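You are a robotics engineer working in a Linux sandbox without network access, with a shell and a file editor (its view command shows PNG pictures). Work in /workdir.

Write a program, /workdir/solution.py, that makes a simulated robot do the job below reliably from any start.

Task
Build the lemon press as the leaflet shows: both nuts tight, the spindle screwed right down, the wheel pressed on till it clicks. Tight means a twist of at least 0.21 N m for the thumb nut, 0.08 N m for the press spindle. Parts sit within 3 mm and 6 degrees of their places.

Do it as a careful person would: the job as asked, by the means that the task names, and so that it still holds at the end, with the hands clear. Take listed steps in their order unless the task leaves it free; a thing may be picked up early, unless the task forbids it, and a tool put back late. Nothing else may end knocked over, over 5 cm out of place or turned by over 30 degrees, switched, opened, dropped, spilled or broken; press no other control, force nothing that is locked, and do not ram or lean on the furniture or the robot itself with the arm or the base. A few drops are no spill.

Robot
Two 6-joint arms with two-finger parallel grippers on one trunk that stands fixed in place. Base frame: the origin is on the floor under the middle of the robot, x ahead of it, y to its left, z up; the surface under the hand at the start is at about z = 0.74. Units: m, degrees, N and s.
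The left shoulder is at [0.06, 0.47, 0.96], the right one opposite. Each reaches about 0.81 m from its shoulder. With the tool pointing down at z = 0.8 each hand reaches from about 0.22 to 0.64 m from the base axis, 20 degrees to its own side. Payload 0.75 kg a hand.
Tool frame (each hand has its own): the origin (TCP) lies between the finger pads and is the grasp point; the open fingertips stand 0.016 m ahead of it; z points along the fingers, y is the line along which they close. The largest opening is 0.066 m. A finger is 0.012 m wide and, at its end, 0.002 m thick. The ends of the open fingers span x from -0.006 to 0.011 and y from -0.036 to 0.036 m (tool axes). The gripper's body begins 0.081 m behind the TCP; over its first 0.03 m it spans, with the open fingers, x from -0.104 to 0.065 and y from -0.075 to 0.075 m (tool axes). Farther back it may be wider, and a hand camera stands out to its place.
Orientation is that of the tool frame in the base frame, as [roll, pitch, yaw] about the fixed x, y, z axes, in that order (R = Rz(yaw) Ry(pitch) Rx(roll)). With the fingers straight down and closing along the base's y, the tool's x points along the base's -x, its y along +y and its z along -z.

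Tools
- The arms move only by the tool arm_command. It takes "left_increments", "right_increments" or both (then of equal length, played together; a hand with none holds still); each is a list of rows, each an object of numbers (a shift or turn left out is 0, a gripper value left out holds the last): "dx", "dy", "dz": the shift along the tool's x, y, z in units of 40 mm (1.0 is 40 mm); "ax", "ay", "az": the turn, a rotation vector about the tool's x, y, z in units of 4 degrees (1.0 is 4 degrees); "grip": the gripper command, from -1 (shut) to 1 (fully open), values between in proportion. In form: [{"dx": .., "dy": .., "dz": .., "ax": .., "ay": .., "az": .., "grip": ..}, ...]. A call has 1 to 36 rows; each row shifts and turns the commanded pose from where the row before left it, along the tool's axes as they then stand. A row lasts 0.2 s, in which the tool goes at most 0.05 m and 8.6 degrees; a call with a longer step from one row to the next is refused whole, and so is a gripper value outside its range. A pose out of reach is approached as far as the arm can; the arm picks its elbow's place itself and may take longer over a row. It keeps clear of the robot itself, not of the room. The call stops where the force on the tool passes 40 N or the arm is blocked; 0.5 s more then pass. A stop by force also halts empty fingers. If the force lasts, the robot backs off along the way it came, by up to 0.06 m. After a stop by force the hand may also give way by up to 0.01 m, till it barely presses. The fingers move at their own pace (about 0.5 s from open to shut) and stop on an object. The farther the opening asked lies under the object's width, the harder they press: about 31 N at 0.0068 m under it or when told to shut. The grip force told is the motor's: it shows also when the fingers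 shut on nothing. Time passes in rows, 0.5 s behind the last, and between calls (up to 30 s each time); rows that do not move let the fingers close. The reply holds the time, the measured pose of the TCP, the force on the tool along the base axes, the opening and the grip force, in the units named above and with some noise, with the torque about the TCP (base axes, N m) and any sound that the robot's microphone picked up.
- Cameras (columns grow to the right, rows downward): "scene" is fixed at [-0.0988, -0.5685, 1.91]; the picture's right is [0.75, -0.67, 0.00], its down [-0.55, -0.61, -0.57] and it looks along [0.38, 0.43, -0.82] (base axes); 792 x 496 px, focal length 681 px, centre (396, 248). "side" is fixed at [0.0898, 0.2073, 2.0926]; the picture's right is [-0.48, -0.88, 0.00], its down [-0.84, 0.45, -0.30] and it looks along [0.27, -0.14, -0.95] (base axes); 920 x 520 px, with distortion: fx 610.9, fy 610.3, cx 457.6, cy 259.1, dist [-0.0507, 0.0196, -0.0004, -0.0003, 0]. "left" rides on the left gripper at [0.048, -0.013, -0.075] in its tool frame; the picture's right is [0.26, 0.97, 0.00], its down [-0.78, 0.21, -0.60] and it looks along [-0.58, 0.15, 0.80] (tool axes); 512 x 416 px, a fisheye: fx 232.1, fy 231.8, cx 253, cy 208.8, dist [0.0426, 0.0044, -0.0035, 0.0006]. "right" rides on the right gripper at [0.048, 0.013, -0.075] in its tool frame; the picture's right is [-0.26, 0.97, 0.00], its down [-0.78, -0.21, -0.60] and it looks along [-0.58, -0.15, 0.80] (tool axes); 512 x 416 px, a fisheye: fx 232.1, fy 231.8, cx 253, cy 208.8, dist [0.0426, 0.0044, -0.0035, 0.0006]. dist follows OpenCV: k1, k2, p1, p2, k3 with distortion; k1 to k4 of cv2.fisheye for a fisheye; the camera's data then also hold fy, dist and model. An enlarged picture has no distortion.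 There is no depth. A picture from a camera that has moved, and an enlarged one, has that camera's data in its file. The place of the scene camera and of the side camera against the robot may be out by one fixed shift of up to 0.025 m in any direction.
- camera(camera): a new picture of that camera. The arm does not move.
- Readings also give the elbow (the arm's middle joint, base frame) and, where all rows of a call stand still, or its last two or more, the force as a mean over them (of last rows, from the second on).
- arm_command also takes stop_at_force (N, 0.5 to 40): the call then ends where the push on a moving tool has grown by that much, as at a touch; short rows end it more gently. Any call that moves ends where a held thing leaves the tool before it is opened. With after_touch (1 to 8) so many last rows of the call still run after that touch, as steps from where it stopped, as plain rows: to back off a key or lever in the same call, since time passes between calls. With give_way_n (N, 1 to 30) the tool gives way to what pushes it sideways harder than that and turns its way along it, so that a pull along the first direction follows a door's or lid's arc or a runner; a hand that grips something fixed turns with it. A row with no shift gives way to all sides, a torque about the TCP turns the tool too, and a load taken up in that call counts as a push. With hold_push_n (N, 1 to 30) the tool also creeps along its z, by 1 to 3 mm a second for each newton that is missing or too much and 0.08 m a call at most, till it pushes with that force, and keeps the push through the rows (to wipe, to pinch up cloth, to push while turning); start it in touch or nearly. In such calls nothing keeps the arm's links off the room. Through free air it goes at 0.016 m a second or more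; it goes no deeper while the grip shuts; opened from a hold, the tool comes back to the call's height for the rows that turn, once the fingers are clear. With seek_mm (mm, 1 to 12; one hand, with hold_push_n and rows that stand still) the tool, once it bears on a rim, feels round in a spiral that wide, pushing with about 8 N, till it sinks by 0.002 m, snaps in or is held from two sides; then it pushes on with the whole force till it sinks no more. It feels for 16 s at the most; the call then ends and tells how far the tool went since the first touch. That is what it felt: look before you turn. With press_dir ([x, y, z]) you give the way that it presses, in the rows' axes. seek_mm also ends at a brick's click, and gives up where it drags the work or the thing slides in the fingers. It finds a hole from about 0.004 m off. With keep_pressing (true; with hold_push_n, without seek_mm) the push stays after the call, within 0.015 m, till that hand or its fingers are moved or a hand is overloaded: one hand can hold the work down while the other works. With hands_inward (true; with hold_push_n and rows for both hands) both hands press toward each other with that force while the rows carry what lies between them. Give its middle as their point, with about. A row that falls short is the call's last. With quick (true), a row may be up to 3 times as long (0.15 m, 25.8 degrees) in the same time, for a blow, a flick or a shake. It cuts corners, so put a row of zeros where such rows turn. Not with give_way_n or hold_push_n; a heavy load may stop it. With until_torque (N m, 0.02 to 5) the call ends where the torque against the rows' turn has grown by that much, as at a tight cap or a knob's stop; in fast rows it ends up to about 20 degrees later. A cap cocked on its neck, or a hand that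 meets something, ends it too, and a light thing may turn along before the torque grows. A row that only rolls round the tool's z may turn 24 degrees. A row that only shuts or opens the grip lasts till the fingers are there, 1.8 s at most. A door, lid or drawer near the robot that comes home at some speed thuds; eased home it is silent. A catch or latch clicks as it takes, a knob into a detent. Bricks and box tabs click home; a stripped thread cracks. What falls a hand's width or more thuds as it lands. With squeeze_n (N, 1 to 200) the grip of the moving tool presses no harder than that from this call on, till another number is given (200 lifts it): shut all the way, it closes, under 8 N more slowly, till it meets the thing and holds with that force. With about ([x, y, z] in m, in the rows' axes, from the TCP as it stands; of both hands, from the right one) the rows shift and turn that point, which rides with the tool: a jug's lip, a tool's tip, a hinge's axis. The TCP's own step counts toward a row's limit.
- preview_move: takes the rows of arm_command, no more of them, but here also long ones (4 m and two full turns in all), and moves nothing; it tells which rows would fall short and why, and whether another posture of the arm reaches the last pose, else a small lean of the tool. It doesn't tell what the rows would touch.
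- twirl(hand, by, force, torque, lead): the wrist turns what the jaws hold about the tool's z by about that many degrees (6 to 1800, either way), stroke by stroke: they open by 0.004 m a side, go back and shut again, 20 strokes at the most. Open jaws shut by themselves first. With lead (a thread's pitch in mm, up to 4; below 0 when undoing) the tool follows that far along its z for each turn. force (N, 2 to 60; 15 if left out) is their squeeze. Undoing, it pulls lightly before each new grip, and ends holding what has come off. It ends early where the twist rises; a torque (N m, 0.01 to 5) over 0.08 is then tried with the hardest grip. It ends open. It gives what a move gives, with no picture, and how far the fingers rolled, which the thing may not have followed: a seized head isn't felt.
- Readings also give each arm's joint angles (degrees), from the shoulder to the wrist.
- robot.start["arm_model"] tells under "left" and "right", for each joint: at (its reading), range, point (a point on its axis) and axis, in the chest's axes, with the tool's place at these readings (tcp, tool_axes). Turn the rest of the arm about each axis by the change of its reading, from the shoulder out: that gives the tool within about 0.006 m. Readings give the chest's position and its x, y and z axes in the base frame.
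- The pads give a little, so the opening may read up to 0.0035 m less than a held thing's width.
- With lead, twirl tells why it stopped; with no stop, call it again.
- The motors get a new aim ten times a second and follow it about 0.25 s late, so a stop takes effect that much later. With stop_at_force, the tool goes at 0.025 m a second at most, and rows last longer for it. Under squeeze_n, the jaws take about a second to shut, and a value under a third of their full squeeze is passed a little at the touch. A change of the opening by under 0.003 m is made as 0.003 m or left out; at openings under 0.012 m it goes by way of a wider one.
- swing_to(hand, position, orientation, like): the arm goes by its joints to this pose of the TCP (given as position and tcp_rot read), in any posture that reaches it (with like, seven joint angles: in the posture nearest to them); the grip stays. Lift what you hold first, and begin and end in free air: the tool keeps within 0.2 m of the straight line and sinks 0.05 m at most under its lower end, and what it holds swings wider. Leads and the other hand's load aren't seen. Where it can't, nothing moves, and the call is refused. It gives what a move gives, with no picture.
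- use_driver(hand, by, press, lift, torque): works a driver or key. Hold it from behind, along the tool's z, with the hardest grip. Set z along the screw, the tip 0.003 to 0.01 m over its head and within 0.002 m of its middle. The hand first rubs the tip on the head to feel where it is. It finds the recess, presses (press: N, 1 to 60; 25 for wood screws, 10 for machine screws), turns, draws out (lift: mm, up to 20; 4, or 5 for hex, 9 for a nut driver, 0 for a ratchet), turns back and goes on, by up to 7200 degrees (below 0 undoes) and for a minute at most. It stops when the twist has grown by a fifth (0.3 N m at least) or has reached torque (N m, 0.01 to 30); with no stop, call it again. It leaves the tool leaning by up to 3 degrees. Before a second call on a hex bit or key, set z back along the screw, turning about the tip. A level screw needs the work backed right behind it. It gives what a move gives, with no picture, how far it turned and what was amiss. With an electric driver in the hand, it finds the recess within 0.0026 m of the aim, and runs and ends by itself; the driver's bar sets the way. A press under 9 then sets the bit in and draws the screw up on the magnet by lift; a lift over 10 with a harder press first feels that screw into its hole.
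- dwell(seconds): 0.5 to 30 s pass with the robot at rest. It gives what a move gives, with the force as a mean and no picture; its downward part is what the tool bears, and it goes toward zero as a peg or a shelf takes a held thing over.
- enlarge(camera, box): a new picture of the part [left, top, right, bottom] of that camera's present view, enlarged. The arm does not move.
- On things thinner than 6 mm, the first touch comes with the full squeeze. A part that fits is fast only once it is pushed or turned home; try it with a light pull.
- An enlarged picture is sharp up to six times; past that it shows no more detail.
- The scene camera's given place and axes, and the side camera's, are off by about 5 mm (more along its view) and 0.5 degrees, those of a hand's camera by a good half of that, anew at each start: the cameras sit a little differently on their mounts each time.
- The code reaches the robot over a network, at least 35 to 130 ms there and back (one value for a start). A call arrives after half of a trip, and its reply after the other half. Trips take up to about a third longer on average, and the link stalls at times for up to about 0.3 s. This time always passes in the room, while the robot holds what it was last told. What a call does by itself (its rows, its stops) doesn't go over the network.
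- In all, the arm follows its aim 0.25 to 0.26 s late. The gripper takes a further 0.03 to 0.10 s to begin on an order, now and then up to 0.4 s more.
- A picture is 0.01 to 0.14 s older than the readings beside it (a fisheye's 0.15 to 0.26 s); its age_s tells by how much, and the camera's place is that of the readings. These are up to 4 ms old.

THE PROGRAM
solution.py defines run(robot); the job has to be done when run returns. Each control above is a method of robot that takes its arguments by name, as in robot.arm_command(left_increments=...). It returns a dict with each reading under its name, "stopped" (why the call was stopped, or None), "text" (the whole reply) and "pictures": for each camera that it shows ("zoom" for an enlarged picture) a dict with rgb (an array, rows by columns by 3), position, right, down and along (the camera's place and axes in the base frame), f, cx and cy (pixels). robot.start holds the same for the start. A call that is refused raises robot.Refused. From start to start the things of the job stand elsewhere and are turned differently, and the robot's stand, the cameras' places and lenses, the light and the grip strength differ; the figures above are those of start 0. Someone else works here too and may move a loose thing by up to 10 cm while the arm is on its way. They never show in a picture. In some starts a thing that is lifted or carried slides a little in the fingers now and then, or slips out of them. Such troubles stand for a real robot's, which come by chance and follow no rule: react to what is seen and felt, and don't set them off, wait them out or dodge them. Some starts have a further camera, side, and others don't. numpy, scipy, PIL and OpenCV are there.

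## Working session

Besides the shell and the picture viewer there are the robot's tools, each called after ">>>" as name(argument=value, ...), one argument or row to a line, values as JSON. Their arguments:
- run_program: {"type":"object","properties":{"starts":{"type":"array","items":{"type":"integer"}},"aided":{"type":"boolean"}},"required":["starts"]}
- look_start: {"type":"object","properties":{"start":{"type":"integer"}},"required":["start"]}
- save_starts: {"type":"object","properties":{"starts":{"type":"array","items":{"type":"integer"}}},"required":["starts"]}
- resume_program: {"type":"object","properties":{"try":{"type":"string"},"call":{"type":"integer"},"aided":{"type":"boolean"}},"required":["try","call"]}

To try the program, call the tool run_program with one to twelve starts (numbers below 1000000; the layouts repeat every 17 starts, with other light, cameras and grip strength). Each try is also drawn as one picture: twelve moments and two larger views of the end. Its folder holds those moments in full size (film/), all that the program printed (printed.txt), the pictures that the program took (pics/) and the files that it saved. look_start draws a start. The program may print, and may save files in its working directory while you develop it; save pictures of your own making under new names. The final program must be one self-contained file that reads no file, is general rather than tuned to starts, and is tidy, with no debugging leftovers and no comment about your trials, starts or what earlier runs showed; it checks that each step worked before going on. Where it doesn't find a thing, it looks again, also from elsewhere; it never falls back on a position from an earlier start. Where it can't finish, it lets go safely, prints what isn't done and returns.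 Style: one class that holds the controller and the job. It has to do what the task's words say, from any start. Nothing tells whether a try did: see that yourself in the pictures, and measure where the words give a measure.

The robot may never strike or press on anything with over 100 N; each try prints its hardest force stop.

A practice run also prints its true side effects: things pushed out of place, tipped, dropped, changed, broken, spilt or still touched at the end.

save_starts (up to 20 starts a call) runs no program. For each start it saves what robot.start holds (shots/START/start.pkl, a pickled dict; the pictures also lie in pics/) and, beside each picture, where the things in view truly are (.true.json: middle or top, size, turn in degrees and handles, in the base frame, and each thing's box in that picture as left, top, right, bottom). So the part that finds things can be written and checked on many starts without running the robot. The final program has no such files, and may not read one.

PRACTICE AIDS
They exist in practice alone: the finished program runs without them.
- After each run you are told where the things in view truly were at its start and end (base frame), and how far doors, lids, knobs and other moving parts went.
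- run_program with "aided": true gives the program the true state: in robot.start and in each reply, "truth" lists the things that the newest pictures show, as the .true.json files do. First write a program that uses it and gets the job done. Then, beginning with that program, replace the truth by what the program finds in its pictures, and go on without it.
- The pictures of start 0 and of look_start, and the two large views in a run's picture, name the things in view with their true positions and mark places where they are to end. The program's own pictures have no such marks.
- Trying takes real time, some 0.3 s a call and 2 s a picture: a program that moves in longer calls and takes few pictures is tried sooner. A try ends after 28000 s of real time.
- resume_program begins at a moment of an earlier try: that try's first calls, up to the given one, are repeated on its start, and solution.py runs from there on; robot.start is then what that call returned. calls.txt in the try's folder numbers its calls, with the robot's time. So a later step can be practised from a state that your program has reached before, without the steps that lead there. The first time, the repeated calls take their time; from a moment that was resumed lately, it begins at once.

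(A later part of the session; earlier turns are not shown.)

```bash
cd /workdir && cat src/50_motion.py src/55_plan.py
```

```text
    # ------------------------------------------------------------------------------------------------- motion

    @staticmethod
    def leads(arm, joints):
        """How far the aim has to lead each joint to overcome friction and weight: moving down, and moving up."""
        links = link_poses(arm.side, joints)
        lever = np.mean([length((links[k][:3, 3] - SHOULDER[arm.side])[:2]) for k in (3, 6)])
        elbow = (links[2][:2, 3] - SHOULDER[arm.side][:2]) @ links[0][:2, 0]
        down = [-0.14, -0.95 - 0.0018 * elbow - 0.0022 * lever, -0.72, -0.1, -0.22, -0.14]
        return np.array([down, [0.14, -0.3, -0.03, 0.1, 0.26, 0.14]]) + arm.trim

    def aims_along(self, arm, path):
        """The aims that make the joints follow a path of joint readings, one for each row."""
        aims, aim, last = [], arm.aim, arm.joints
        for joints in path:
            moving = np.abs(joints - last) > 0.04
            arm.heading = np.where(moving, np.sign(joints - last), arm.heading)
            down, up = self.leads(arm, joints)
            lead = np.where(arm.heading > 0, up, down)
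            if not aims and abs((last + lead - aim)[1]) > 0.8 and moving[1]:
                aims.append(np.where(moving, last + 0.85 * lead + 0.15 * (aim - last), aim))
            aim, last = np.where(moving, joints + lead, aim), np.where(moving, joints, last)
            aims.append(aim)
        return aims

    @staticmethod
    def rows_to(arm, aim):
        """The rows of arm_command that take the arm's aim to other joint angles."""
        for count in itertools.count(1):
            poses = [tool_pose(arm.side, joints) for joints in np.linspace(arm.aim, aim, count + 1)]
            steps = np.array([twist_between(*pair) for pair in zip(poses, poses[1:])])
            if length(steps[:, :3]).max() < 49 and length(steps[:, 3:]).max() < 8.5:
                arm.aim = aim
                return [dict(zip(("dx", "dy", "dz", "ax", "ay", "az"), (step / [40, 40, 40, 4, 4, 4]).tolist()))
                        for step in steps]

    def command(self, control, **arguments):
        """Calls one of the robot's controls and takes over its readings."""
        try:
            return self.note(control(**arguments))
        except self.robot.Refused as refusal:
            for arm in self.arms.values():
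                arm.aim, arm.aim_known = arm.joints, False
            raise self.Trouble(f"a move was refused: {refusal}") from refusal

    def play(self, moves, opening=None, **options):
        """Moves arms through their aims, given as (arm, aims), and raises Trouble if the robot stops the call."""
        rows = {arm.side: [row for aim in aims for row in self.rows_to(arm, aim)] for arm, aims in moves}
        count = max(map(len, rows.values()))
        for side_rows in rows.values():
            side_rows += [{"dx": 0.0}] * (count - len(side_rows))
            if opening is not None:
                side_rows[0] = dict(side_rows[0], grip=float(np.clip(2 * opening / WIDEST - 1, -1, 1)))
        for first in range(0, count, 36):
            reply = self.command(self.robot.arm_command, **options,
                                 **{side + "_increments": side_rows[first:first + 36] for side, side_rows in rows.items()})
            if reply["stopped"]:
                raise self.Trouble(f"the arm was stopped: {reply['stopped']}")
            if "out of reach" in reply["text"] or "leant on" in reply["text"]:
                for arm, _ in moves:
                    arm.aim, arm.aim_known = arm.joints, False
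                raise self.Trouble("the arm could not go where it was sent")
        return reply

    def follow(self, arm, path, opening=None, rest=0, **options):
        aims = self.aims_along(arm, path)
        return self.play([(arm, aims + aims[-1:] * rest)], opening, **options)

    def set_grip(self, arm, opening, **options):
        return self.play([(arm, [arm.aim])], opening, **options)

    @staticmethod
    def sweep(side, start, end, speed=38.0):
        """Joint angles for each row of a smooth move; the speed is the most millimetres in a row."""
        samples = [tool_pose(side, joints) for joints in np.linspace(start, end, 5)]
        steps = np.array([twist_between(*pair) for pair in zip(samples, samples[1:])])
        count = int(4 * max(length(steps[:, :3]).max() / speed, length(steps[:, 3:]).max() / 7.5)) + 2
        pace = np.minimum(np.minimum(np.arange(count) + 1, count - np.arange(count)), 2.0)
        return list(start + np.outer(np.cumsum(pace) / pace.sum(), end - start))

    def line(self, arm, start, end, speed):
        """Joint readings for each row of a straight move of the tool."""
        step = twist_between(start, end)
        count = int(max(length(step[:3]) / speed, length(step[3:]) / 4)) + 1
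        path = [self.joints_for(arm, start @ pose_of(step * (k + 1) / count)) for k in range(count)]
        if any(joints is None for joints in path):
            raise self.Trouble("a pose is out of reach")
        return path

    def learn_friction(self, arm, before):
        """After a free move: adapts the leads to how far the joints that moved have stayed behind their aims."""
        moved = arm.joints - before
        for joint in np.flatnonzero((np.abs(moved) > 0.25) & (np.sign(moved) == arm.heading)):
            way = int(moved[joint] > 0)
            miss = (arm.aim - arm.joints - self.leads(arm, arm.joints)[way])[joint]
            arm.trim[way, joint] += 0.15 * np.clip(miss, -0.4, 0.4)

    def settle(self, arm, goal, tolerance=0.7, spot=(0, 0, 0), lever=0.0, height=0.35):
        """Corrects the tool's pose at a spot in its axes, by those joints that gain more than their friction spoils.
        The lever tells how far from the spot a turn about the vertical matters, and height how much the height does."""
        weights = np.array([1, 1, height, 0.5, 0.5, max(0.3, lever * RADIAN)])
        for _ in range(4):
            here, before = self.where(arm) @ shift(*spot), arm.joints
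            miss = weights * (np.kron(np.eye(2), here[:3, :3]) @ twist_between(here, goal @ shift(*spot)))
            effects = weights[:, None] * (adjoint(shift(*-here[:3, 3])) @ joint_twists(arm.side, before + arm.errors[:6]))
            options = []
            for used in itertools.product((0, 1), repeat=6):
                change = np.linalg.lstsq(effects * used, miss, rcond=1e-4)[0] * used
                scatter = JOINT_SCATTER * used * np.where(np.sign(change) == arm.heading, 1, 1.7)
                options.append((length(np.r_[miss - effects @ change, scatter * length(effects.T)]), change))
            change = min(options, key=lambda option: option[0])[1]
            if length(miss) < tolerance or not change.any():
                return
            down, up = self.leads(arm, before)
            aim = np.where((change != 0) & (np.sign(change) != arm.heading), before + np.where(change > 0, up, down), arm.aim) + change
            arm.heading = np.where(change, np.sign(change), arm.heading)
            self.play([(arm, np.linspace(arm.aim, aim, 4)[1:])])
            self.learn_friction(arm, before)

    def roll(self, arm, degrees, pace=23.0, rest=0, **options):
        """Turns the wrist alone, clockwise as the tool looks; the pace is the most degrees in a row."""
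        count = int(abs(degrees) / pace) + 1
        rows = [{"az": degrees / count / 4}] * count + [{"az": 0.0}] * rest
        arm.aim = arm.aim + np.eye(6)[5] * degrees * JOINT_SIGNS[arm.side]
        return self.command(self.robot.arm_command, **options, **{arm.side + "_increments": rows})

    def push(self, arm, point, force):
        """Presses straight down at a point, by leading each joint as far as its friction and softness ask."""
        torques = -force * (adjoint(shift(*-point)) @ joint_twists(arm.side, arm.joints))[2] / RADIAN / 1000
        down, up = self.leads(arm, arm.joints)
        aim = arm.joints + (up + down) / 2 + np.clip(torques, -1, 1) * (up - down) / 2 + torques / STIFFNESS
        return self.play([(arm, np.linspace(arm.aim, aim, 5)[1:])])

    def slide(self, arm, goal, speed=12.0, **options):
        """Moves the tool straight to a pose."""
        return self.follow(arm, self.line(arm, self.where(arm), goal, speed), **options)

    def renew_aim(self, arm):
        """In free air: tells the robot outright an aim that holds the arm still, after a call that has left it unknown."""
        if not arm.aim_known:
            arm.aim, arm.aim_known, arm.heading = arm.joints + self.leads(arm, arm.joints).mean(axis=0), True, np.zeros(6)
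            pose = tool_pose(arm.side, arm.aim)
            self.command(self.robot.swing_to, hand=arm.side, position=(pose[:3, 3] / 1000).tolist(), like=np.insert(arm.aim, 2, 0).tolist(),
                         orientation=Rotation.from_matrix(pose[:3, :3]).as_euler("xyz", True).tolist())
            if not arm.aim_known:
                raise self.Trouble("the arm is not free to move")
    # ----------------------------------------------------------------------------------------------- planning

    def map_clutter(self, views):
        """Finds the table's edges and the room that other things take: all that no view sees the table through."""
        grid = np.stack(np.meshgrid(np.arange(180, 820, 8.0), np.arange(-760, 700, 8.0), TABLE + np.arange(0, 300, 15.0),
                                    indexing="ij"), axis=-1).astype(np.float32)
        free, taken = np.zeros(grid.shape[:3], bool), np.zeros(grid.shape[:2], int)
        for view in views:
            self.revisit(view)
            table, dark = self.colour_map(view, "table"), self.colour_map(view, "dark")
            pixels = self.project(view.picture, place_points(invert(self.where(view.camera)), grid))
            column, row = np.moveaxis(np.int32(pixels + 0.5).clip(0, np.subtract(dark.shape[::-1], 1)), -1, 0)
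            inside = self.in_frame(view.picture, pixels)
            free |= inside & (cv2.erode(table, None) > 0.5)[row, column]
            known = self.silhouette(view, [body for body in self.bodies if body.shape and body.kind != "palm"])
            strange = cv2.dilate(np.maximum(np.maximum(table, dark), known), np.ones((5, 5))) < 0.3
            taken += (inside & strange[row, column])[..., 0]
        self.revisit(self.latest)
        bare = grid[cv2.morphologyEx(np.uint8(free[..., 0]), cv2.MORPH_OPEN, np.ones((3, 3))) > 0][:, 0]
        self.front, self.left_edge = np.percentile(bare[:, 0], 0.5) - 6, np.percentile(bare[:, 1], 99.8)
        on_top = (grid[..., 0, 0] > self.front + 12) & (grid[..., 0, 1] < self.left_edge - 12)
        apart = cKDTree(self.obstacles(*self.arms.values())[:, :2]).query(grid[..., 0, :2])[0] > 14
        columns = cv2.morphologyEx(np.uint8((taken > 0) & ~free[..., 0] & on_top & apart), cv2.MORPH_OPEN, np.ones((2, 2)))
        solid = np.logical_and.accumulate(~free, axis=2) & (cv2.dilate(columns, None) > 0)[..., None]
        self.clutter = np.vstack([PLATFORM, grid[solid & ~binary_erosion(solid)] + 7 * UP])

    def obstacles(self, *apart):
        """Points on everything but these bodies and arms and what they carry."""
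        left_out = {id(member) for body in apart for member in self.members(body)}
        return np.vstack([self.clutter] + [place_points(self.where(body), body.shape.skin[body.shape.normals[:, 2] > -0.9])
                                           for body in self.bodies if body.shape and id(body) not in left_out])

    def room(self, arm, pose, opening, points, load=None, grazing=False):
        """How far a hand at a pose, and a load in it, stay from the table and from the points; 30 at most.
        Fingers that are allowed to graze need only just clear the table."""
        parts = [(arm.palm, pose)] + [(finger, pose @ shift(y=sign * opening / 2)) for sign, finger in zip((-1, 1), arm.fingers)]
        least = 30.0
        for part, at in parts + ([(load, pose @ load.pose)] if load else []):
            shape = part.shape
            height = (shape.corners @ at[2, :3]).min() + at[2, 3] - TABLE
            least = min(least, 12 * (height - 1) if grazing and part.kind == "finger" else height)
            near = points[np.abs((points - at[:3, 3]) @ at[:3, 2] - shape.middle[2]) < shape.half[2] + least]
            near = place_points(invert(at), near)
            gaps = (np.abs(near - shape.middle) - shape.half).max(axis=1)
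            least = min(least, -depth_in(shape.planes, near[gaps < least]).max(initial=-30))
        return least

    def effort(self, arm, poses, reserve=True):
        """How hard a hand finds it to take these poses: stretch, lean and twist. Infinite if it cannot,
        or if that leaves no reserve for corrections."""
        joints, spare = [], reserve * np.array([5, 4, 9, 5, 5, 5])
        for pose in poses:
            joints.append(self.joints_for(arm, pose))
            if joints[-1] is None or np.any(joints[-1] < LOWEST_JOINTS + spare) or np.any(joints[-1] > HIGHEST_JOINTS - spare):
                return np.inf
        _, _, elbow, roll, pitch, twist = np.abs(joints).T
        return ((max(0, 55 - elbow.min()) / 22) ** 2 + (angle_between(poses[0][:3, 2], -UP) / 40) ** 2
                + (twist.max() / 170) ** 4 + (roll.max() / 90) ** 2 + max(0, 30 - pitch.min()) / 15)

    @staticmethod
    def pick_poses(pose, rise):
        """The tool's poses for taking a thing: standing off, coming in, grasping, lifting."""
        return [pose @ shift(z=-STAND_OFF), pose @ shift(z=-STAND_OFF / 2), pose, shift(z=rise) @ pose]

    @staticmethod
    def put_poses(pose, goal):
        """The tool's poses for putting a thing in: hovering, going down, letting go, backing off."""
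        return [shift(z=goal.entry + HOVER) @ pose, shift(z=goal.entry / 2 + goal.drop) @ pose,
                shift(z=goal.drop) @ pose, shift(z=goal.drop) @ pose @ shift(z=-STAND_OFF)]

    def plan(self, body, start, goal, fresh=False):
        """The best arm, grasp and seat for taking a body from a pose, or from the hand that holds it, to a goal."""
        holder = next((arm for arm in self.arms.values() if arm.held is body and arm.side in goal.sides and not fresh), None)
        if holder and goal.parent and (holder.grasp.use not in goal.uses or self.is_askew(holder)):
            return None
        if holder:
            choices = [(holder, Record(**dict(vars(holder.grasp), pose=invert(body.pose))))]
        else:
            choices = [(self.arms[side], grasp) for side in goal.sides for grasp in GRASPS[body.kind] if grasp.use in goal.uses]
        seats, known, options = goal.seat @ np.array(goal.alike), {}, []
        rise = body.rise if fresh or all(arm.held is not body for arm in self.arms.values()) else 0

        def cached(name, arm, pose, compute):
            key = name, arm.side, (pose[:3].round(2) + 0.0).tobytes()
            if key not in known:
                known[key] = compute()
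            return known[key]

        for arm, grasp in choices:
            pick = start @ grasp.pose
            first = 0.0 if holder else self.effort(arm, self.pick_poses(pick, rise)) if pick[2, 2] < -0.55 else np.inf
            if first < np.inf:
                for seat, put in zip(seats, self.where(goal.parent) @ seats @ grasp.pose):
                    if put[2, 2] < -0.55:
                        second = cached("effort", arm, put, lambda: self.effort(arm, self.put_poses(put, goal), not holder))
                        wrist = abs(self.twist_of(arm, put) - self.twist_of(arm, pick)) / 400
                        options.append(Record(cost=first + second + wrist + grasp.cost, arm=arm, grasp=grasp, seat=seat, pick=pick, put=put))
        points = self.obstacles(body, *self.arms.values())
        at_pick = points if rise else self.obstacles(body, self.other(body.parent))
        own, best = place_points(start, body.shape.skin), None
        for option in sorted((option for option in options if option.cost < np.inf), key=lambda option: option.cost):
            if best and option.cost > best.cost - 0.02:
                break
            arm, grasp = option.arm, option.grasp
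            room = cached("put", arm, option.put, lambda: min(
                self.room(arm, shift(z=3 * bool(holder)) @ pose, grasp.width + 2 * RELEASE, points, grazing=True)
                for pose in self.put_poses(option.put, goal))) + bool(holder)
            if room > 1.2 and not holder:
                room = min(room, cached("pick", arm, option.pick, lambda: min(
                    [self.room(arm, pose, grasp.opening, at_pick, grazing=True) for pose in self.pick_poses(option.pick, rise)]
                    + [30 * (self.room(arm, option.pick, grasp.opening, own) > 1.2)])))
            option.cost += max(0, 7 - room) / 6 + max(0, 18 - room) / 60
            if room > 1.2 and (best is None or option.cost < best.cost):
                best = option
        return best

    @staticmethod
    def twist_of(arm, pose):
        """Roughly the wrist's angle for a pose of the tool."""
        outward = pose[:2, 3] - SHOULDER[arm.side][:2]
        return np.arctan2(outward[0] * pose[1, 1] - outward[1] * pose[0, 1], outward @ pose[:2, 1]) / RADIAN % 360 - 90

    def free_poses(self, body, sides, keep_clear):
        """Poses in which a body has room on the table, those first that are roomy, near and handy for these arms."""
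        spots = np.array(list(itertools.product(np.arange(self.front, 640, 12), np.arange(-620, self.left_edge, 12))))
        others = cKDTree(np.vstack([self.obstacles(body, *self.arms.values())[:, :2], *keep_clear]))

        def spare(points):
            return np.minimum(others.query(points)[0], np.minimum(points[:, 0] - self.front, self.left_edge - points[:, 1]) + 8)

        room = spare(spots) - body.shape.half[:2].min()
        cost = (np.maximum(0, 45 - room) + length(spots - self.where(body)[:2, 3]) / 20
                + sum(np.abs(length(spots - SHOULDER[side][:2]) - 420).clip(70) for side in sides) / 3)
        tried = []
        for spot in spots[np.argsort(cost)][room[np.argsort(cost)] > 9]:
            if len(tried) < 8 and all(length(spot - other) > 40 for other in tried):
                poses = [on_table(*spot, yaw) @ shift(*-place_points(resting, body.shape.middle)[:2]) @ resting
                         for resting, period in RESTINGS[body.kind] for yaw in range(0, period or 1, 30)]
                poses = [pose for pose in poses if spare(place_points(pose, body.shape.skin[::5])[:, :2]).min() > 9]
                tried += [spot] * bool(poses)
                yield from poses

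    def raised(self, arm, pose, height, pull):
        """Joint readings for the tool lifted to a height and drawn toward the shoulder, at least by the pull."""
        inward, rise = unit((SHOULDER[arm.side] - pose[:3, 3]) * [1, 1, 0]), max(0, height - pose[2, 3])
        for distance in np.arange(pull, 300 * bool(rise or pull), 10):
            joints = self.joints_for(arm, shift(*inward * distance + rise * UP) @ pose)
            if joints is not None and joints[2] > LOWEST_JOINTS[2] + 5:
                return joints
        return self.line(arm, pose, pose, 1)[0]

    def exposure(self, arm, path):
        """What a way costs: its length, and with a load also how far that would fall and how near to the table's edge."""
        if not arm.held:
            return len(path)
        x, y, z = np.transpose([place_points(self.pose_for(arm, joints) @ arm.held.pose, arm.held.shape.middle) for joints in path[::2]])
        return len(path) * np.mean(1 + 6 * (z - TABLE) / np.minimum(x - self.front, self.left_edge - y).clip(30, 200))

    def low_stops(self, arm, goal):
        """Poses on the way to a goal up to which a load may be carried without rising much."""
        step, height = self.line(arm, goal, goal, 1)[0] - arm.joints, self.where(arm)[2, 3] + 15
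        poses = [self.pose_for(arm, arm.joints + share * step) for share in (0.35, 0.6) if arm.held and goal[2, 3] > height + 50]
        poses = [shift(z=height - pose[2, 3]) @ pose for pose in poses]
        return [pose for pose in poses if self.effort(arm, [pose]) < np.inf]

    def route(self, arm, goal, opening):
        """Joint readings, one for each row, that take the tool to a pose clear of everything."""
        start, points = self.where(arm), self.obstacles(arm)
        slack = np.array([self.room(arm, pose, opening, points, arm.held) - 3 for pose in (start, goal)])

        def is_clear(path, margin):
            for k in np.argsort(np.arange(len(path)) % 4, kind="stable"):
                pose = self.pose_for(arm, path[k])
                away = [length(pose[:3, 3] - at[:3, 3]) + angle_between(pose[:3, 0], at[:3, 0]) for at in (start, goal)]
                if self.room(arm, pose, opening, points, arm.held) < min(margin, *(slack + 0.1 * np.array(away))):
                    return False
            return True

        def paths_between(first, last):
            for height, (slant, pull) in itertools.product(TABLE + np.array([0, 70, 110, 150, 190, 230, 280, 330]),
                                                           ((0, 0), (0, 70), (30, 30), (70, 70), (0, 160), (30, 160))):
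                stops = [arm.joints] + [self.raised(arm, *stop) for stop in ((first, 0, 0), (first, height, slant), (first, height, pull),
                                                                             (last, height, pull), (last, height, slant), (last, 0, 0))]
                stops += self.line(arm, goal, goal, 1)
                yield [joints for pair in zip(stops, stops[1:]) if np.abs(pair[1] - pair[0]).max() > 0.3
                       for joints in self.sweep(arm.side, *pair)] or stops[-1:]

        def roomier(pose):
            asides = [pose] + [shift(*step, 10) @ pose for step in circle(30, corners=12)]
            return max((aside for aside in asides if aside is pose or self.effort(arm, [aside], False) < np.inf),
                       key=lambda aside: min(20, self.room(arm, aside, opening, points, arm.held)))

        for margins, sidestep in (((22, 12, 5), False), ((12, 5, 1), True)):
            ends = [map(roomier, (start, goal))] if sidestep else [(first, goal) for first in [start] + self.low_stops(arm, goal)]
            paths = sorted((path for pair in ends for path in paths_between(*pair)), key=lambda path: self.exposure(arm, path))
            for margin, path in itertools.product(margins, paths):
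                if is_clear(path, margin):
                    return path
        raise self.Trouble("there is no clear way for the hand")

    def travel(self, arm, goal, opening=None):
        """Takes the tool to a pose through free air."""
        self.renew_aim(arm)
        path = self.route(arm, goal, max(arm.opening, opening or 0))
        before = path[max(0, len(path) - 3)]
        self.follow(arm, path, opening, rest=1)
        self.learn_friction(arm, before)
        arm.parked = False

    def park(self, *arms):
        for arm in arms:
            if not arm.parked:
                self.travel(arm, leaning(arm.side, SHOULDER[arm.side] * [1, 0.8, 1] + [190, 0, 50]))
                arm.parked = True
```

```bash
cd /workdir && cat src/60_handling.py src/65_screw.py
```

```text
    # ----------------------------------------------------------------------------------------------- handling

    def look(self, arm):
        arm.view = self.make_view(self.robot.camera(camera=arm.side)["pictures"][arm.side], arm.camera)
        return arm.view

    def confirm(self, view, body, *spreads):
        """Looks for a body where it should be, allowing it more play only where that fits clearly better.
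        True if it shows there in its colours."""
        recall = best = self.remember()
        needed = 0.55
        for spread in spreads or [np.zeros(6)]:
            self.loosen(body, spread)
            share = self.observe(view, body)
            if share > needed and self.resemblance(view, [body])[1] > max(0.15, 1.1 - share):
                best, needed = self.remember(), share + 0.13
            recall()
            if needed > 0.88:
                break
        best()
        return best is not recall

    def root_of(self, body):
        return body if body.parent is None or body.parent.kind == "arm" else self.root_of(body.parent)

    def sight(self, view, body):
        """True if a resting body, or what it stands in, shows about where it should be."""
        root = self.root_of(body)
        if root.parent is not None:
            return self.confirm(view, body, *SLIPS)
        nudge = FLAT * [1, 1, 0, 0, 0, 40 / root.shape.radius]
        found = self.confirm(view, root, 0.4 * nudge, 4 * nudge)
        return found if root is body else self.confirm(view, body)

    def shows(self, arm, marks):
        """True if enough of one of the marks lies open to the arm's camera to tell where it is."""
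        return any(len(self.edges(arm.view, mark.shape, invert(self.where(arm.camera)) @ self.where(mark),
                                  self.screens(arm.camera, mark))[0]) > 70 for mark in marks)

    def vantage(self, arm, hover, marks):
        """The pose nearest to a hover from which the marks show past the load."""
        points = self.obstacles(arm, self.other(arm))
        offsets = sorted(itertools.product((0, -45, 45, -90, 90), (0, -45, 45, -90, 90), (0, 45, 120, 160)), key=length)
        try:
            for offset in offsets:
                pose = shift(*offset) @ hover
                if self.effort(arm, [pose]) < np.inf and (not any(offset) or self.room(arm, pose, arm.opening, points, arm.held) > 8):
                    arm.joints = self.joints_for(arm, pose)
                    if self.shows(arm, marks):
                        return pose
        finally:
            arm.joints = self.latest.stances[BOTH.index(arm.side)][0]
        return hover

    def holds(self, arm, view):
        return arm.opening > arm.grasp.width - 7 and self.confirm(view, arm.held, *SLIPS)

    @staticmethod
    def is_askew(arm):
        """True if the load has turned so far in the fingers that it has to be taken anew."""
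        return angle_between(arm.held.pose[:3, 2], arm.grasp.pose[2, :3]) > (6 if arm.grasp.use == "twirl" else 20)

    def watch_load(self, arm, marks=()):
        """Looks how the load sits in the fingers and where the marks are that it is to meet."""
        view = self.look(arm)
        if not self.holds(arm, view):
            raise self.Trouble(f"the {arm.held.kind} is not in the fingers as it should be")
        if marks and not any([self.sight(view, marks[0])] + [self.confirm(view, mark) for mark in marks[1:]]) \
                and self.shows(arm, marks):
            self.lost = self.root_of(marks[0])
            raise self.Trouble(f"the {marks[0].kind} is not where it was")

    def close_in(self, arm, body, grasp):
        """Brings the open fingers round a body by sight and shuts them."""
        planned = self.where(body) @ grasp.pose
        self.travel(arm, planned @ shift(z=-STAND_OFF), grasp.opening)
        for distance in (STAND_OFF / 2, 0):
            if not self.sight(self.look(arm), body):
                self.lost = body
                raise self.Trouble(f"the {body.kind} is not where it was")
            goal = self.where(body) @ grasp.pose
            if np.abs(twist_between(planned, goal)).max() > 9:
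                raise self.Trouble(f"the {body.kind} has been moved")
            if not distance:
                self.settle(arm, goal @ shift(z=-STAND_OFF / 2), 2.5)
            self.slide(arm, goal @ shift(z=-distance - 1), 7, rest=1)
        self.settle(arm, goal, 0.9 if grasp.use == "twirl" else 1.2, height=0.6)
        self.set_grip(arm, 0)
        if abs(arm.opening + 1.5 - grasp.width) > 4:
            self.let_go(arm, grasp.opening)
            raise self.Trouble(f"the fingers missed the {body.kind}")

    def pick(self, arm, body, grasp):
        """Takes a body from where it rests, or from the other hand."""
        giver = self.other(arm)
        if giver.held is not body:
            self.park(giver)
        self.close_in(arm, body, grasp)
        along = twist_between(self.where(arm), self.where(body) @ grasp.pose) * [1, 0, 1, 0, 1, 0]
        self.put(body, arm, pose_of(along) @ invert(grasp.pose), [0.5, 0.25, 0.5, 1.5, 0.7, 0.7], kept=[1, 0, 1, 0, 1, 0])
        arm.held, arm.grasp = body, grasp
        if giver.held is body:
            self.let_go(giver, giver.grasp.opening + 10)
            self.park(giver)
        else:
            self.slide(arm, shift(z=body.rise) @ self.where(arm), 6, rest=1)
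        self.watch_load(arm)

    def let_go(self, arm, opening):
        arm.held, arm.aim_known = None, False
        self.set_grip(arm, opening)
        self.slide(arm, self.where(arm) @ shift(z=-STAND_OFF), 9, rest=1)

    def other(self, arm):
        return self.arms["right" if arm.side == "left" else "left"]

    def lower(self, arm, pose, speed=4.0):
        """Goes down to a pose in short stages, pressing a little if need be, and tells how far above it the tool stays."""
        distance = self.where(arm)[2, 3] - pose[2, 3]
        for height in np.linspace(distance, 0, int(max(distance, 0) / 18) + 2)[1:]:
            stage = shift(z=height) @ pose
            self.slide(arm, stage, speed)
            lag = self.where(arm)[2, 3] - stage[2, 3]
            if lag > (5 if height else 2):
                self.play([(arm, [arm.aim + (self.line(arm, stage, stage, 1)[0] - arm.joints) * min(1, 6 / lag)])])
                if self.where(arm)[2, 3] > stage[2, 3] + 5:
                    break
        return self.where(arm)[2, 3] - pose[2, 3]

    def above(self, arm, goal, seat, height):
        """The tool's pose that holds its load at a height over its seat."""
        return self.where(goal.parent) @ shift(z=height) @ seat @ invert(arm.held.pose)

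    def line_up(self, arm, goal, seat, aside=(0, 0)):
        """Brings the load's foot by sight to just over where it enters."""
        for _ in range(3):
            self.slide(arm, self.above(arm, goal, seat, goal.entry + 7), 6, rest=1)
            before = self.above(arm, goal, seat, 0)
            self.watch_load(arm, goal.marks)
            if np.abs(twist_between(before, self.above(arm, goal, seat, 0))).max() < 2.5:
                break
        foot = place_points(arm.held.pose @ invert(seat), (seat @ shift(*arm.held.shape.middle))[:3, 3] * [1, 1, 0]
                            + UP * place_points(seat, arm.held.shape.corners)[:, 2].min())
        self.settle(arm, shift(*aside) @ self.above(arm, goal, seat, goal.entry + 3), 0.7, foot,
                    arm.held.shape.half[0] * (arm.held.kind not in ROUND))

    def enter(self, arm, goal, seat):
        """Starts the load into its seat, trying a little aside where it bears on a rim or gives way in the fingers."""
        depth = min(goal.lead_in, goal.entry - goal.drop)
        for aside in itertools.islice(goal.pecks, len(PECKS)):
            self.line_up(arm, goal, seat, aside)
            if goal.parent and self.is_askew(arm):
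                self.back_out(arm, goal, seat, "has turned in the fingers")
            lag = self.lower(arm, shift(*aside) @ self.above(arm, goal, seat, goal.entry - depth))
            if depth < 4:
                return
            if lag < 0.5 * depth:
                self.watch_load(arm)
                load = invert(self.where(goal.parent)) @ self.where(arm.held)
                if place_points(load - seat, arm.held.shape.corners)[:, 2].max() < goal.entry - depth + goal.slack:
                    return
        self.back_out(arm, goal, seat, "does not go in")

    def back_out(self, arm, goal, seat, complaint):
        """Lifts a load that is stuck straight out of its seat, and raises Trouble."""
        load = invert(self.where(goal.parent)) @ self.where(arm.held)
        rise = goal.entry + HOVER - place_points(load - seat, arm.held.shape.corners)[:, 2].min()
        self.slide(arm, shift(z=rise) @ self.where(arm), 7)
        raise self.Trouble(f"the {arm.held.kind} {complaint}")

    def put_in(self, arm, goal, seat):
        """Lowers the load into its seat and lets go."""
        body = arm.held
        self.enter(arm, goal, seat)
        if self.lower(arm, self.above(arm, goal, seat, goal.drop - 1.5), 6) > 4.5:
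            self.back_out(arm, goal, seat, "sticks on its way in")
        if goal.drop:
            self.slide(arm, shift(z=1.5) @ self.where(arm), 3)
        self.release(arm, goal, seat)
        self.check_seat(arm, body, goal)

    def release(self, arm, goal, seat):
        self.put(arm.held, goal.parent, seat, goal.play, kept=FLAT * (goal.parent is None))
        arm.held.rise = max(RISE, goal.entry + 10)
        self.let_go(arm, arm.grasp.width + 2 * RELEASE)

    @staticmethod
    def seated(body, goal):
        """True if the belief has the body in its seat."""
        if goal.parent is None or body.parent is not goal.parent or goal.loose:
            return False
        offset = place_points(body.pose, body.shape.middle) - place_points(goal.seat, body.shape.middle)
        offset[2] -= np.clip(offset[2], 0, goal.thread)
        turns = [twist_between(goal.seat @ alike, body.pose)[3:] * [1, 1, body.kind not in ROUND] for alike in goal.alike]
        return length(offset) < 2.2 + goal.play[0] and length(np.array(turns)).min() < 5

    def check_seat(self, arm, body, goal):
        """Raises Trouble unless the body shows in its seat."""
        view = self.look(arm)
        for mark in goal.marks:
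            self.confirm(view, mark)
        recall = self.remember()
        if not (self.confirm(view, body, *SEAT_DOUBTS) if goal.parent else self.sight(view, body)):
            self.lost = body
            raise self.Trouble(f"the {body.kind} is not where it was put")
        if goal.parent:
            if not self.seated(body, goal):
                raise self.Trouble(f"the {body.kind} is not seated")
            recall()
            self.confirm(view, body)

    @staticmethod
    def goal_for(body, parent, seat, **details):
        """Where a body is to go. Heights are counted from the seat: at the entry it meets its counterpart, at the drop
        it is let go, at the thread it begins to screw. It goes freely by the lead-in at least, and has caught on
        something if a corner stays behind by more than the slack. The play tells how loosely it sits. The marks are
        looked at on the way in. A push fit is loose until it has snapped in."""
        return Record(**{**dict(parent=parent, seat=seat, alike=ALIKE[body.kind], entry=0.0, drop=0.0, thread=0.0,
                                lead_in=7.0, slack=5.5, play=FLAT * [0.4, 0.4, 0, 0, 0, 0.5], marks=[], loose=False,
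                                sides=BOTH, uses=("carry", "twirl"), pecks=itertools.cycle(PECKS), finish=None), **details})

    def set_aside(self, body, goal, keep_clear=()):
        """Moves a body to a free spot on the table from where one grasp takes it to its goal, if it has one.
        For a body that is upside down, it is enough if that grasp sets it upright."""
        holders = [arm for arm in self.arms.values() if arm.held is body]
        for sides in (goal.sides, BOTH, *([side] for side in BOTH)):
            for pose in self.free_poses(body, sides, keep_clear):
                stop = self.goal_for(body, None, pose, uses=ON_TABLE, sides=[arm.side for arm in holders] or BOTH)
                onward = goal if self.where(body)[2, 2] > -0.7 else self.goal_for(body, None, on_table(*pose[:2, 3], 0), uses=ON_TABLE)
                if self.plan(body, self.where(body), stop) and (goal.seat is None or self.plan(body, pose, onward, fresh=True)):
                    return self.carry(body, stop)
        for arm in holders:
            self.lost = body
            self.put_down(arm)
        raise self.Trouble(f"no hand can take the {body.kind} where it belongs")

    def fetch(self, body, goal):
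        """Takes a body and holds it over its goal; gives the arm and the seat."""
        if self.is_missing(body):
            self.lost = self.root_of(body)
            raise self.Trouble(f"the {self.lost.kind} has not been found")
        plan = self.plan(body, self.where(body), goal)
        for _ in range(2):
            if plan is None:
                self.set_aside(body, goal)
                plan = self.plan(body, self.where(body), goal)
        if plan and plan.arm.held is not body:
            self.pick(plan.arm, body, plan.grasp)
            plan = self.plan(body, self.where(body), goal)
        if plan is None:
            raise self.Trouble(f"the {body.kind} cannot be taken to its place from where it is")
        arm, seat = plan.arm, plan.seat
        if goal.parent:
            body.places = [(goal.parent, seat)] + [place for place in body.places if place[0] is not goal.parent]
        self.park(self.other(arm))
        hover = self.above(arm, goal, seat, goal.entry + HOVER)
        vantage = self.vantage(arm, hover, goal.marks) if goal.marks else hover
        self.travel(arm, vantage)
        self.watch_load(arm, goal.marks)
        moved = self.above(arm, goal, seat, goal.entry + HOVER)
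        if np.abs(twist_between(vantage, moved)).max() > 8:
            self.travel(arm, moved)
        return arm, seat

    def carry(self, body, goal):
        if not self.seated(body, goal):
            arm, seat = self.fetch(body, goal)
            (goal.finish or self.put_in)(arm, goal, seat)

    def persist(self, action, *arguments):
        """Tries an action until it works, and between tries sorts out what has gone wrong."""
        for tries_left in range(8, -1, -1):
            try:
                return action(*arguments)
            except self.Trouble:
                if not tries_left:
                    raise
            self.recover()

    def put_down(self, arm):
        """Lowers whatever the fingers hold onto a free part of the table until it touches, and lets go."""
        body, tool = arm.held, self.where(arm)
        height = length(place_points(body.pose, body.shape.corners)).max() + 10
        for spot in self.free_poses(body, [arm.side], ()):
            for pose in (shift(*spot[:3, 3] - self.where(body)[:3, 3]) @ tool, leaning(arm.side, spot[:3, 3])):
                steps = [shift(z=TABLE + z - pose[2, 3]) @ pose for z in np.arange(height, 20, -5)]
                if self.effort(arm, steps) < np.inf and self.room(arm, steps[-1], WIDEST, self.obstacles(arm), grazing=True) > 3:
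                    self.travel(arm, steps[0])
                    any(self.lower(arm, step) > 3.5 for step in steps)
                    self.put(body, None, self.where(body), np.zeros(6))
                    return self.let_go(arm, min(WIDEST, arm.opening + 20))
        raise self.Trouble(f"there is no room to put the {body.kind} down")

    def recover(self):
        """Frees a hand whose load is gone or askew, and searches for what is missing."""
        for arm in self.arms.values():
            if arm.held and not self.holds(arm, self.look(arm)):
                self.lost = arm.held
                if arm.opening > 0.2:
                    self.put_down(arm)
                else:
                    self.put(self.lost, None, self.where(self.lost), np.zeros(6))
                    arm.held = None
        if self.lost:
            self.search(self.lost)
            self.lost = None

    # ----------------------------------------------------------------------------------------------- screwing

    @staticmethod
    def wound(arm):
        """How far the wrist has turned from the beginning of a stroke."""
        return arm.joints[5] * JOINT_SIGNS[arm.side][5] + STROKE / 2

    def stroke(self, arm, degrees, pace=23.0, **options):
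        """Turns what the fingers hold and gives the twist that it then resists with."""
        reply = self.roll(arm, degrees, pace, **options)
        return max(reply[arm.side + "_ft_torque"][2], options.get("until_torque", 0) if reply["stopped"] else 0)

    def start_thread(self, arm, goal, seat):
        """Works the load down to its thread, gives it the first turn under a light push and opens the fingers."""
        body, seat = arm.held, seat @ turn("z", self.wound(arm))
        self.travel(arm, self.above(arm, goal, seat, goal.entry + HOVER))
        self.watch_load(arm, goal.marks)
        self.enter(arm, goal, seat)
        for height in np.arange(goal.entry - goal.lead_in - 3.5, goal.thread + 4, -3.5):
            stage = self.above(arm, goal, seat, height)
            self.slide(arm, stage, 3)
            self.roll(arm, 60)
            self.roll(arm, -60)
            if self.where(arm)[2, 3] > stage[2, 3] + 4.5:
                self.back_out(arm, goal, seat, "sticks in its hole")
        if self.lower(arm, self.above(arm, goal, seat, goal.thread - 3), 3) > 6.5:
            self.back_out(arm, goal, seat, "sticks before its thread")
        self.roll(arm, STROKE, until_torque=0.2)
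        self.watch_load(arm)
        height = (invert(self.where(goal.parent)) @ self.where(body))[2, 3]
        self.put(body, goal.parent, shift(*seat[:2, 3], height), [0.2, 0.2, 1, 0.2, 0.2, 0])
        arm.held = None
        self.slide(arm, self.where(arm))
        self.set_grip(arm, arm.grasp.opening)

    def take_thread(self, arm, body, goal, squeeze):
        """Winds the wrist back and shuts the fingers on a part that sits on its thread, wherever the hand is."""
        grasp = next(grasp for grasp in GRASPS[body.kind] if grasp.use == "twirl")

        def wound_back():
            pose = self.where(body) @ grasp.pose
            joints = self.line(arm, pose, pose, 1)[0]
            return pose @ turn("z", -joints[5] * JOINT_SIGNS[arm.side][5] - STROKE / 2)

        if length(self.where(arm)[:3, 3] - wound_back()[:3, 3]) > 12:
            self.park(self.other(arm))
            self.close_in(arm, body, Record(**dict(vars(grasp), pose=invert(self.where(body)) @ wound_back())))
        if arm.opening < grasp.width + 4:
            self.set_grip(arm, grasp.opening)
        self.renew_aim(arm)
        sunk = wound_back()[2, 3] - self.where(arm)[2, 3]
        if sunk > 0.5:
            self.slide(arm, shift(z=sunk + 1) @ self.where(arm), 2, rest=1)
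        self.roll(arm, -self.wound(arm), rest=2)
        self.loosen(body, [0, 0, 1 + goal.pitch / 2, 0, 0, 0])
        if not self.sight(self.look(arm), body):
            self.let_go(arm, grasp.opening)
            self.lost = body
            raise self.Trouble(f"the {body.kind} is not on its thread")
        self.settle(arm, wound_back(), 0.9, height=0.6)
        self.set_grip(arm, 0, squeeze_n=squeeze)
        if abs(arm.opening + 1 - grasp.width) > 3:
            self.let_go(arm, grasp.opening)
            raise self.Trouble(f"the fingers missed the {body.kind}")

    def catch_thread(self, arm, body, goal):
        """Lifts a part that has slid past the start of its thread, and lets it down on that slowly."""
        for height in (goal.thread + 4, goal.thread - 3):
            before = self.where(arm)
            self.slide(arm, shift(z=goal.seat[2, 3] + height - body.pose[2, 3]) @ before, 1.2, rest=1)
            body.pose = shift(z=self.where(arm)[2, 3] - before[2, 3]) @ body.pose
        self.loosen(body, [0, 0, 2, 0, 0, 0])

    def screw_home(self, body, goal):
        """Runs a part down its thread with a light grip, then tightens it in small steps, well past its torque."""
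        arm = self.arms[min(goal.sides, key=lambda side: length(self.where(body)[:3, 3] - SHOULDER[side]))]
        try:
            for _ in range(int(1.5 * goal.thread / goal.pitch * 360 / STROKE) + 3):
                self.take_thread(arm, body, goal, LIGHT_GRIP)
                near = body.pose[2, 3] < goal.seat[2, 3] + 2 + goal.pitch
                if self.stroke(arm, STROKE, 12 if near else 23, until_torque=0.13) >= 0.13:
                    break
            else:
                self.catch_thread(arm, body, goal)
                raise self.Trouble(f"the {body.kind} does not come to its stop")
            self.take_thread(arm, body, goal, goal.grip)
            twists = []
            while len(twists) < 13 and max(twists, default=0) < goal.torque + 0.13:
                twists.append(self.stroke(arm, 2))
            self.roll(arm, (arm.joints - arm.aim)[5] * JOINT_SIGNS[arm.side][5])
        finally:
            self.set_grip(arm, 2 * body.shape.half[0] + 14, squeeze_n=HARD_GRIP)
        if body.pose[2, 3] > goal.seat[2, 3] + 3 or max(twists) < goal.torque + 0.06:
            raise self.Trouble(f"the {body.kind} is not tight")
        self.let_go(arm, arm.opening)
```

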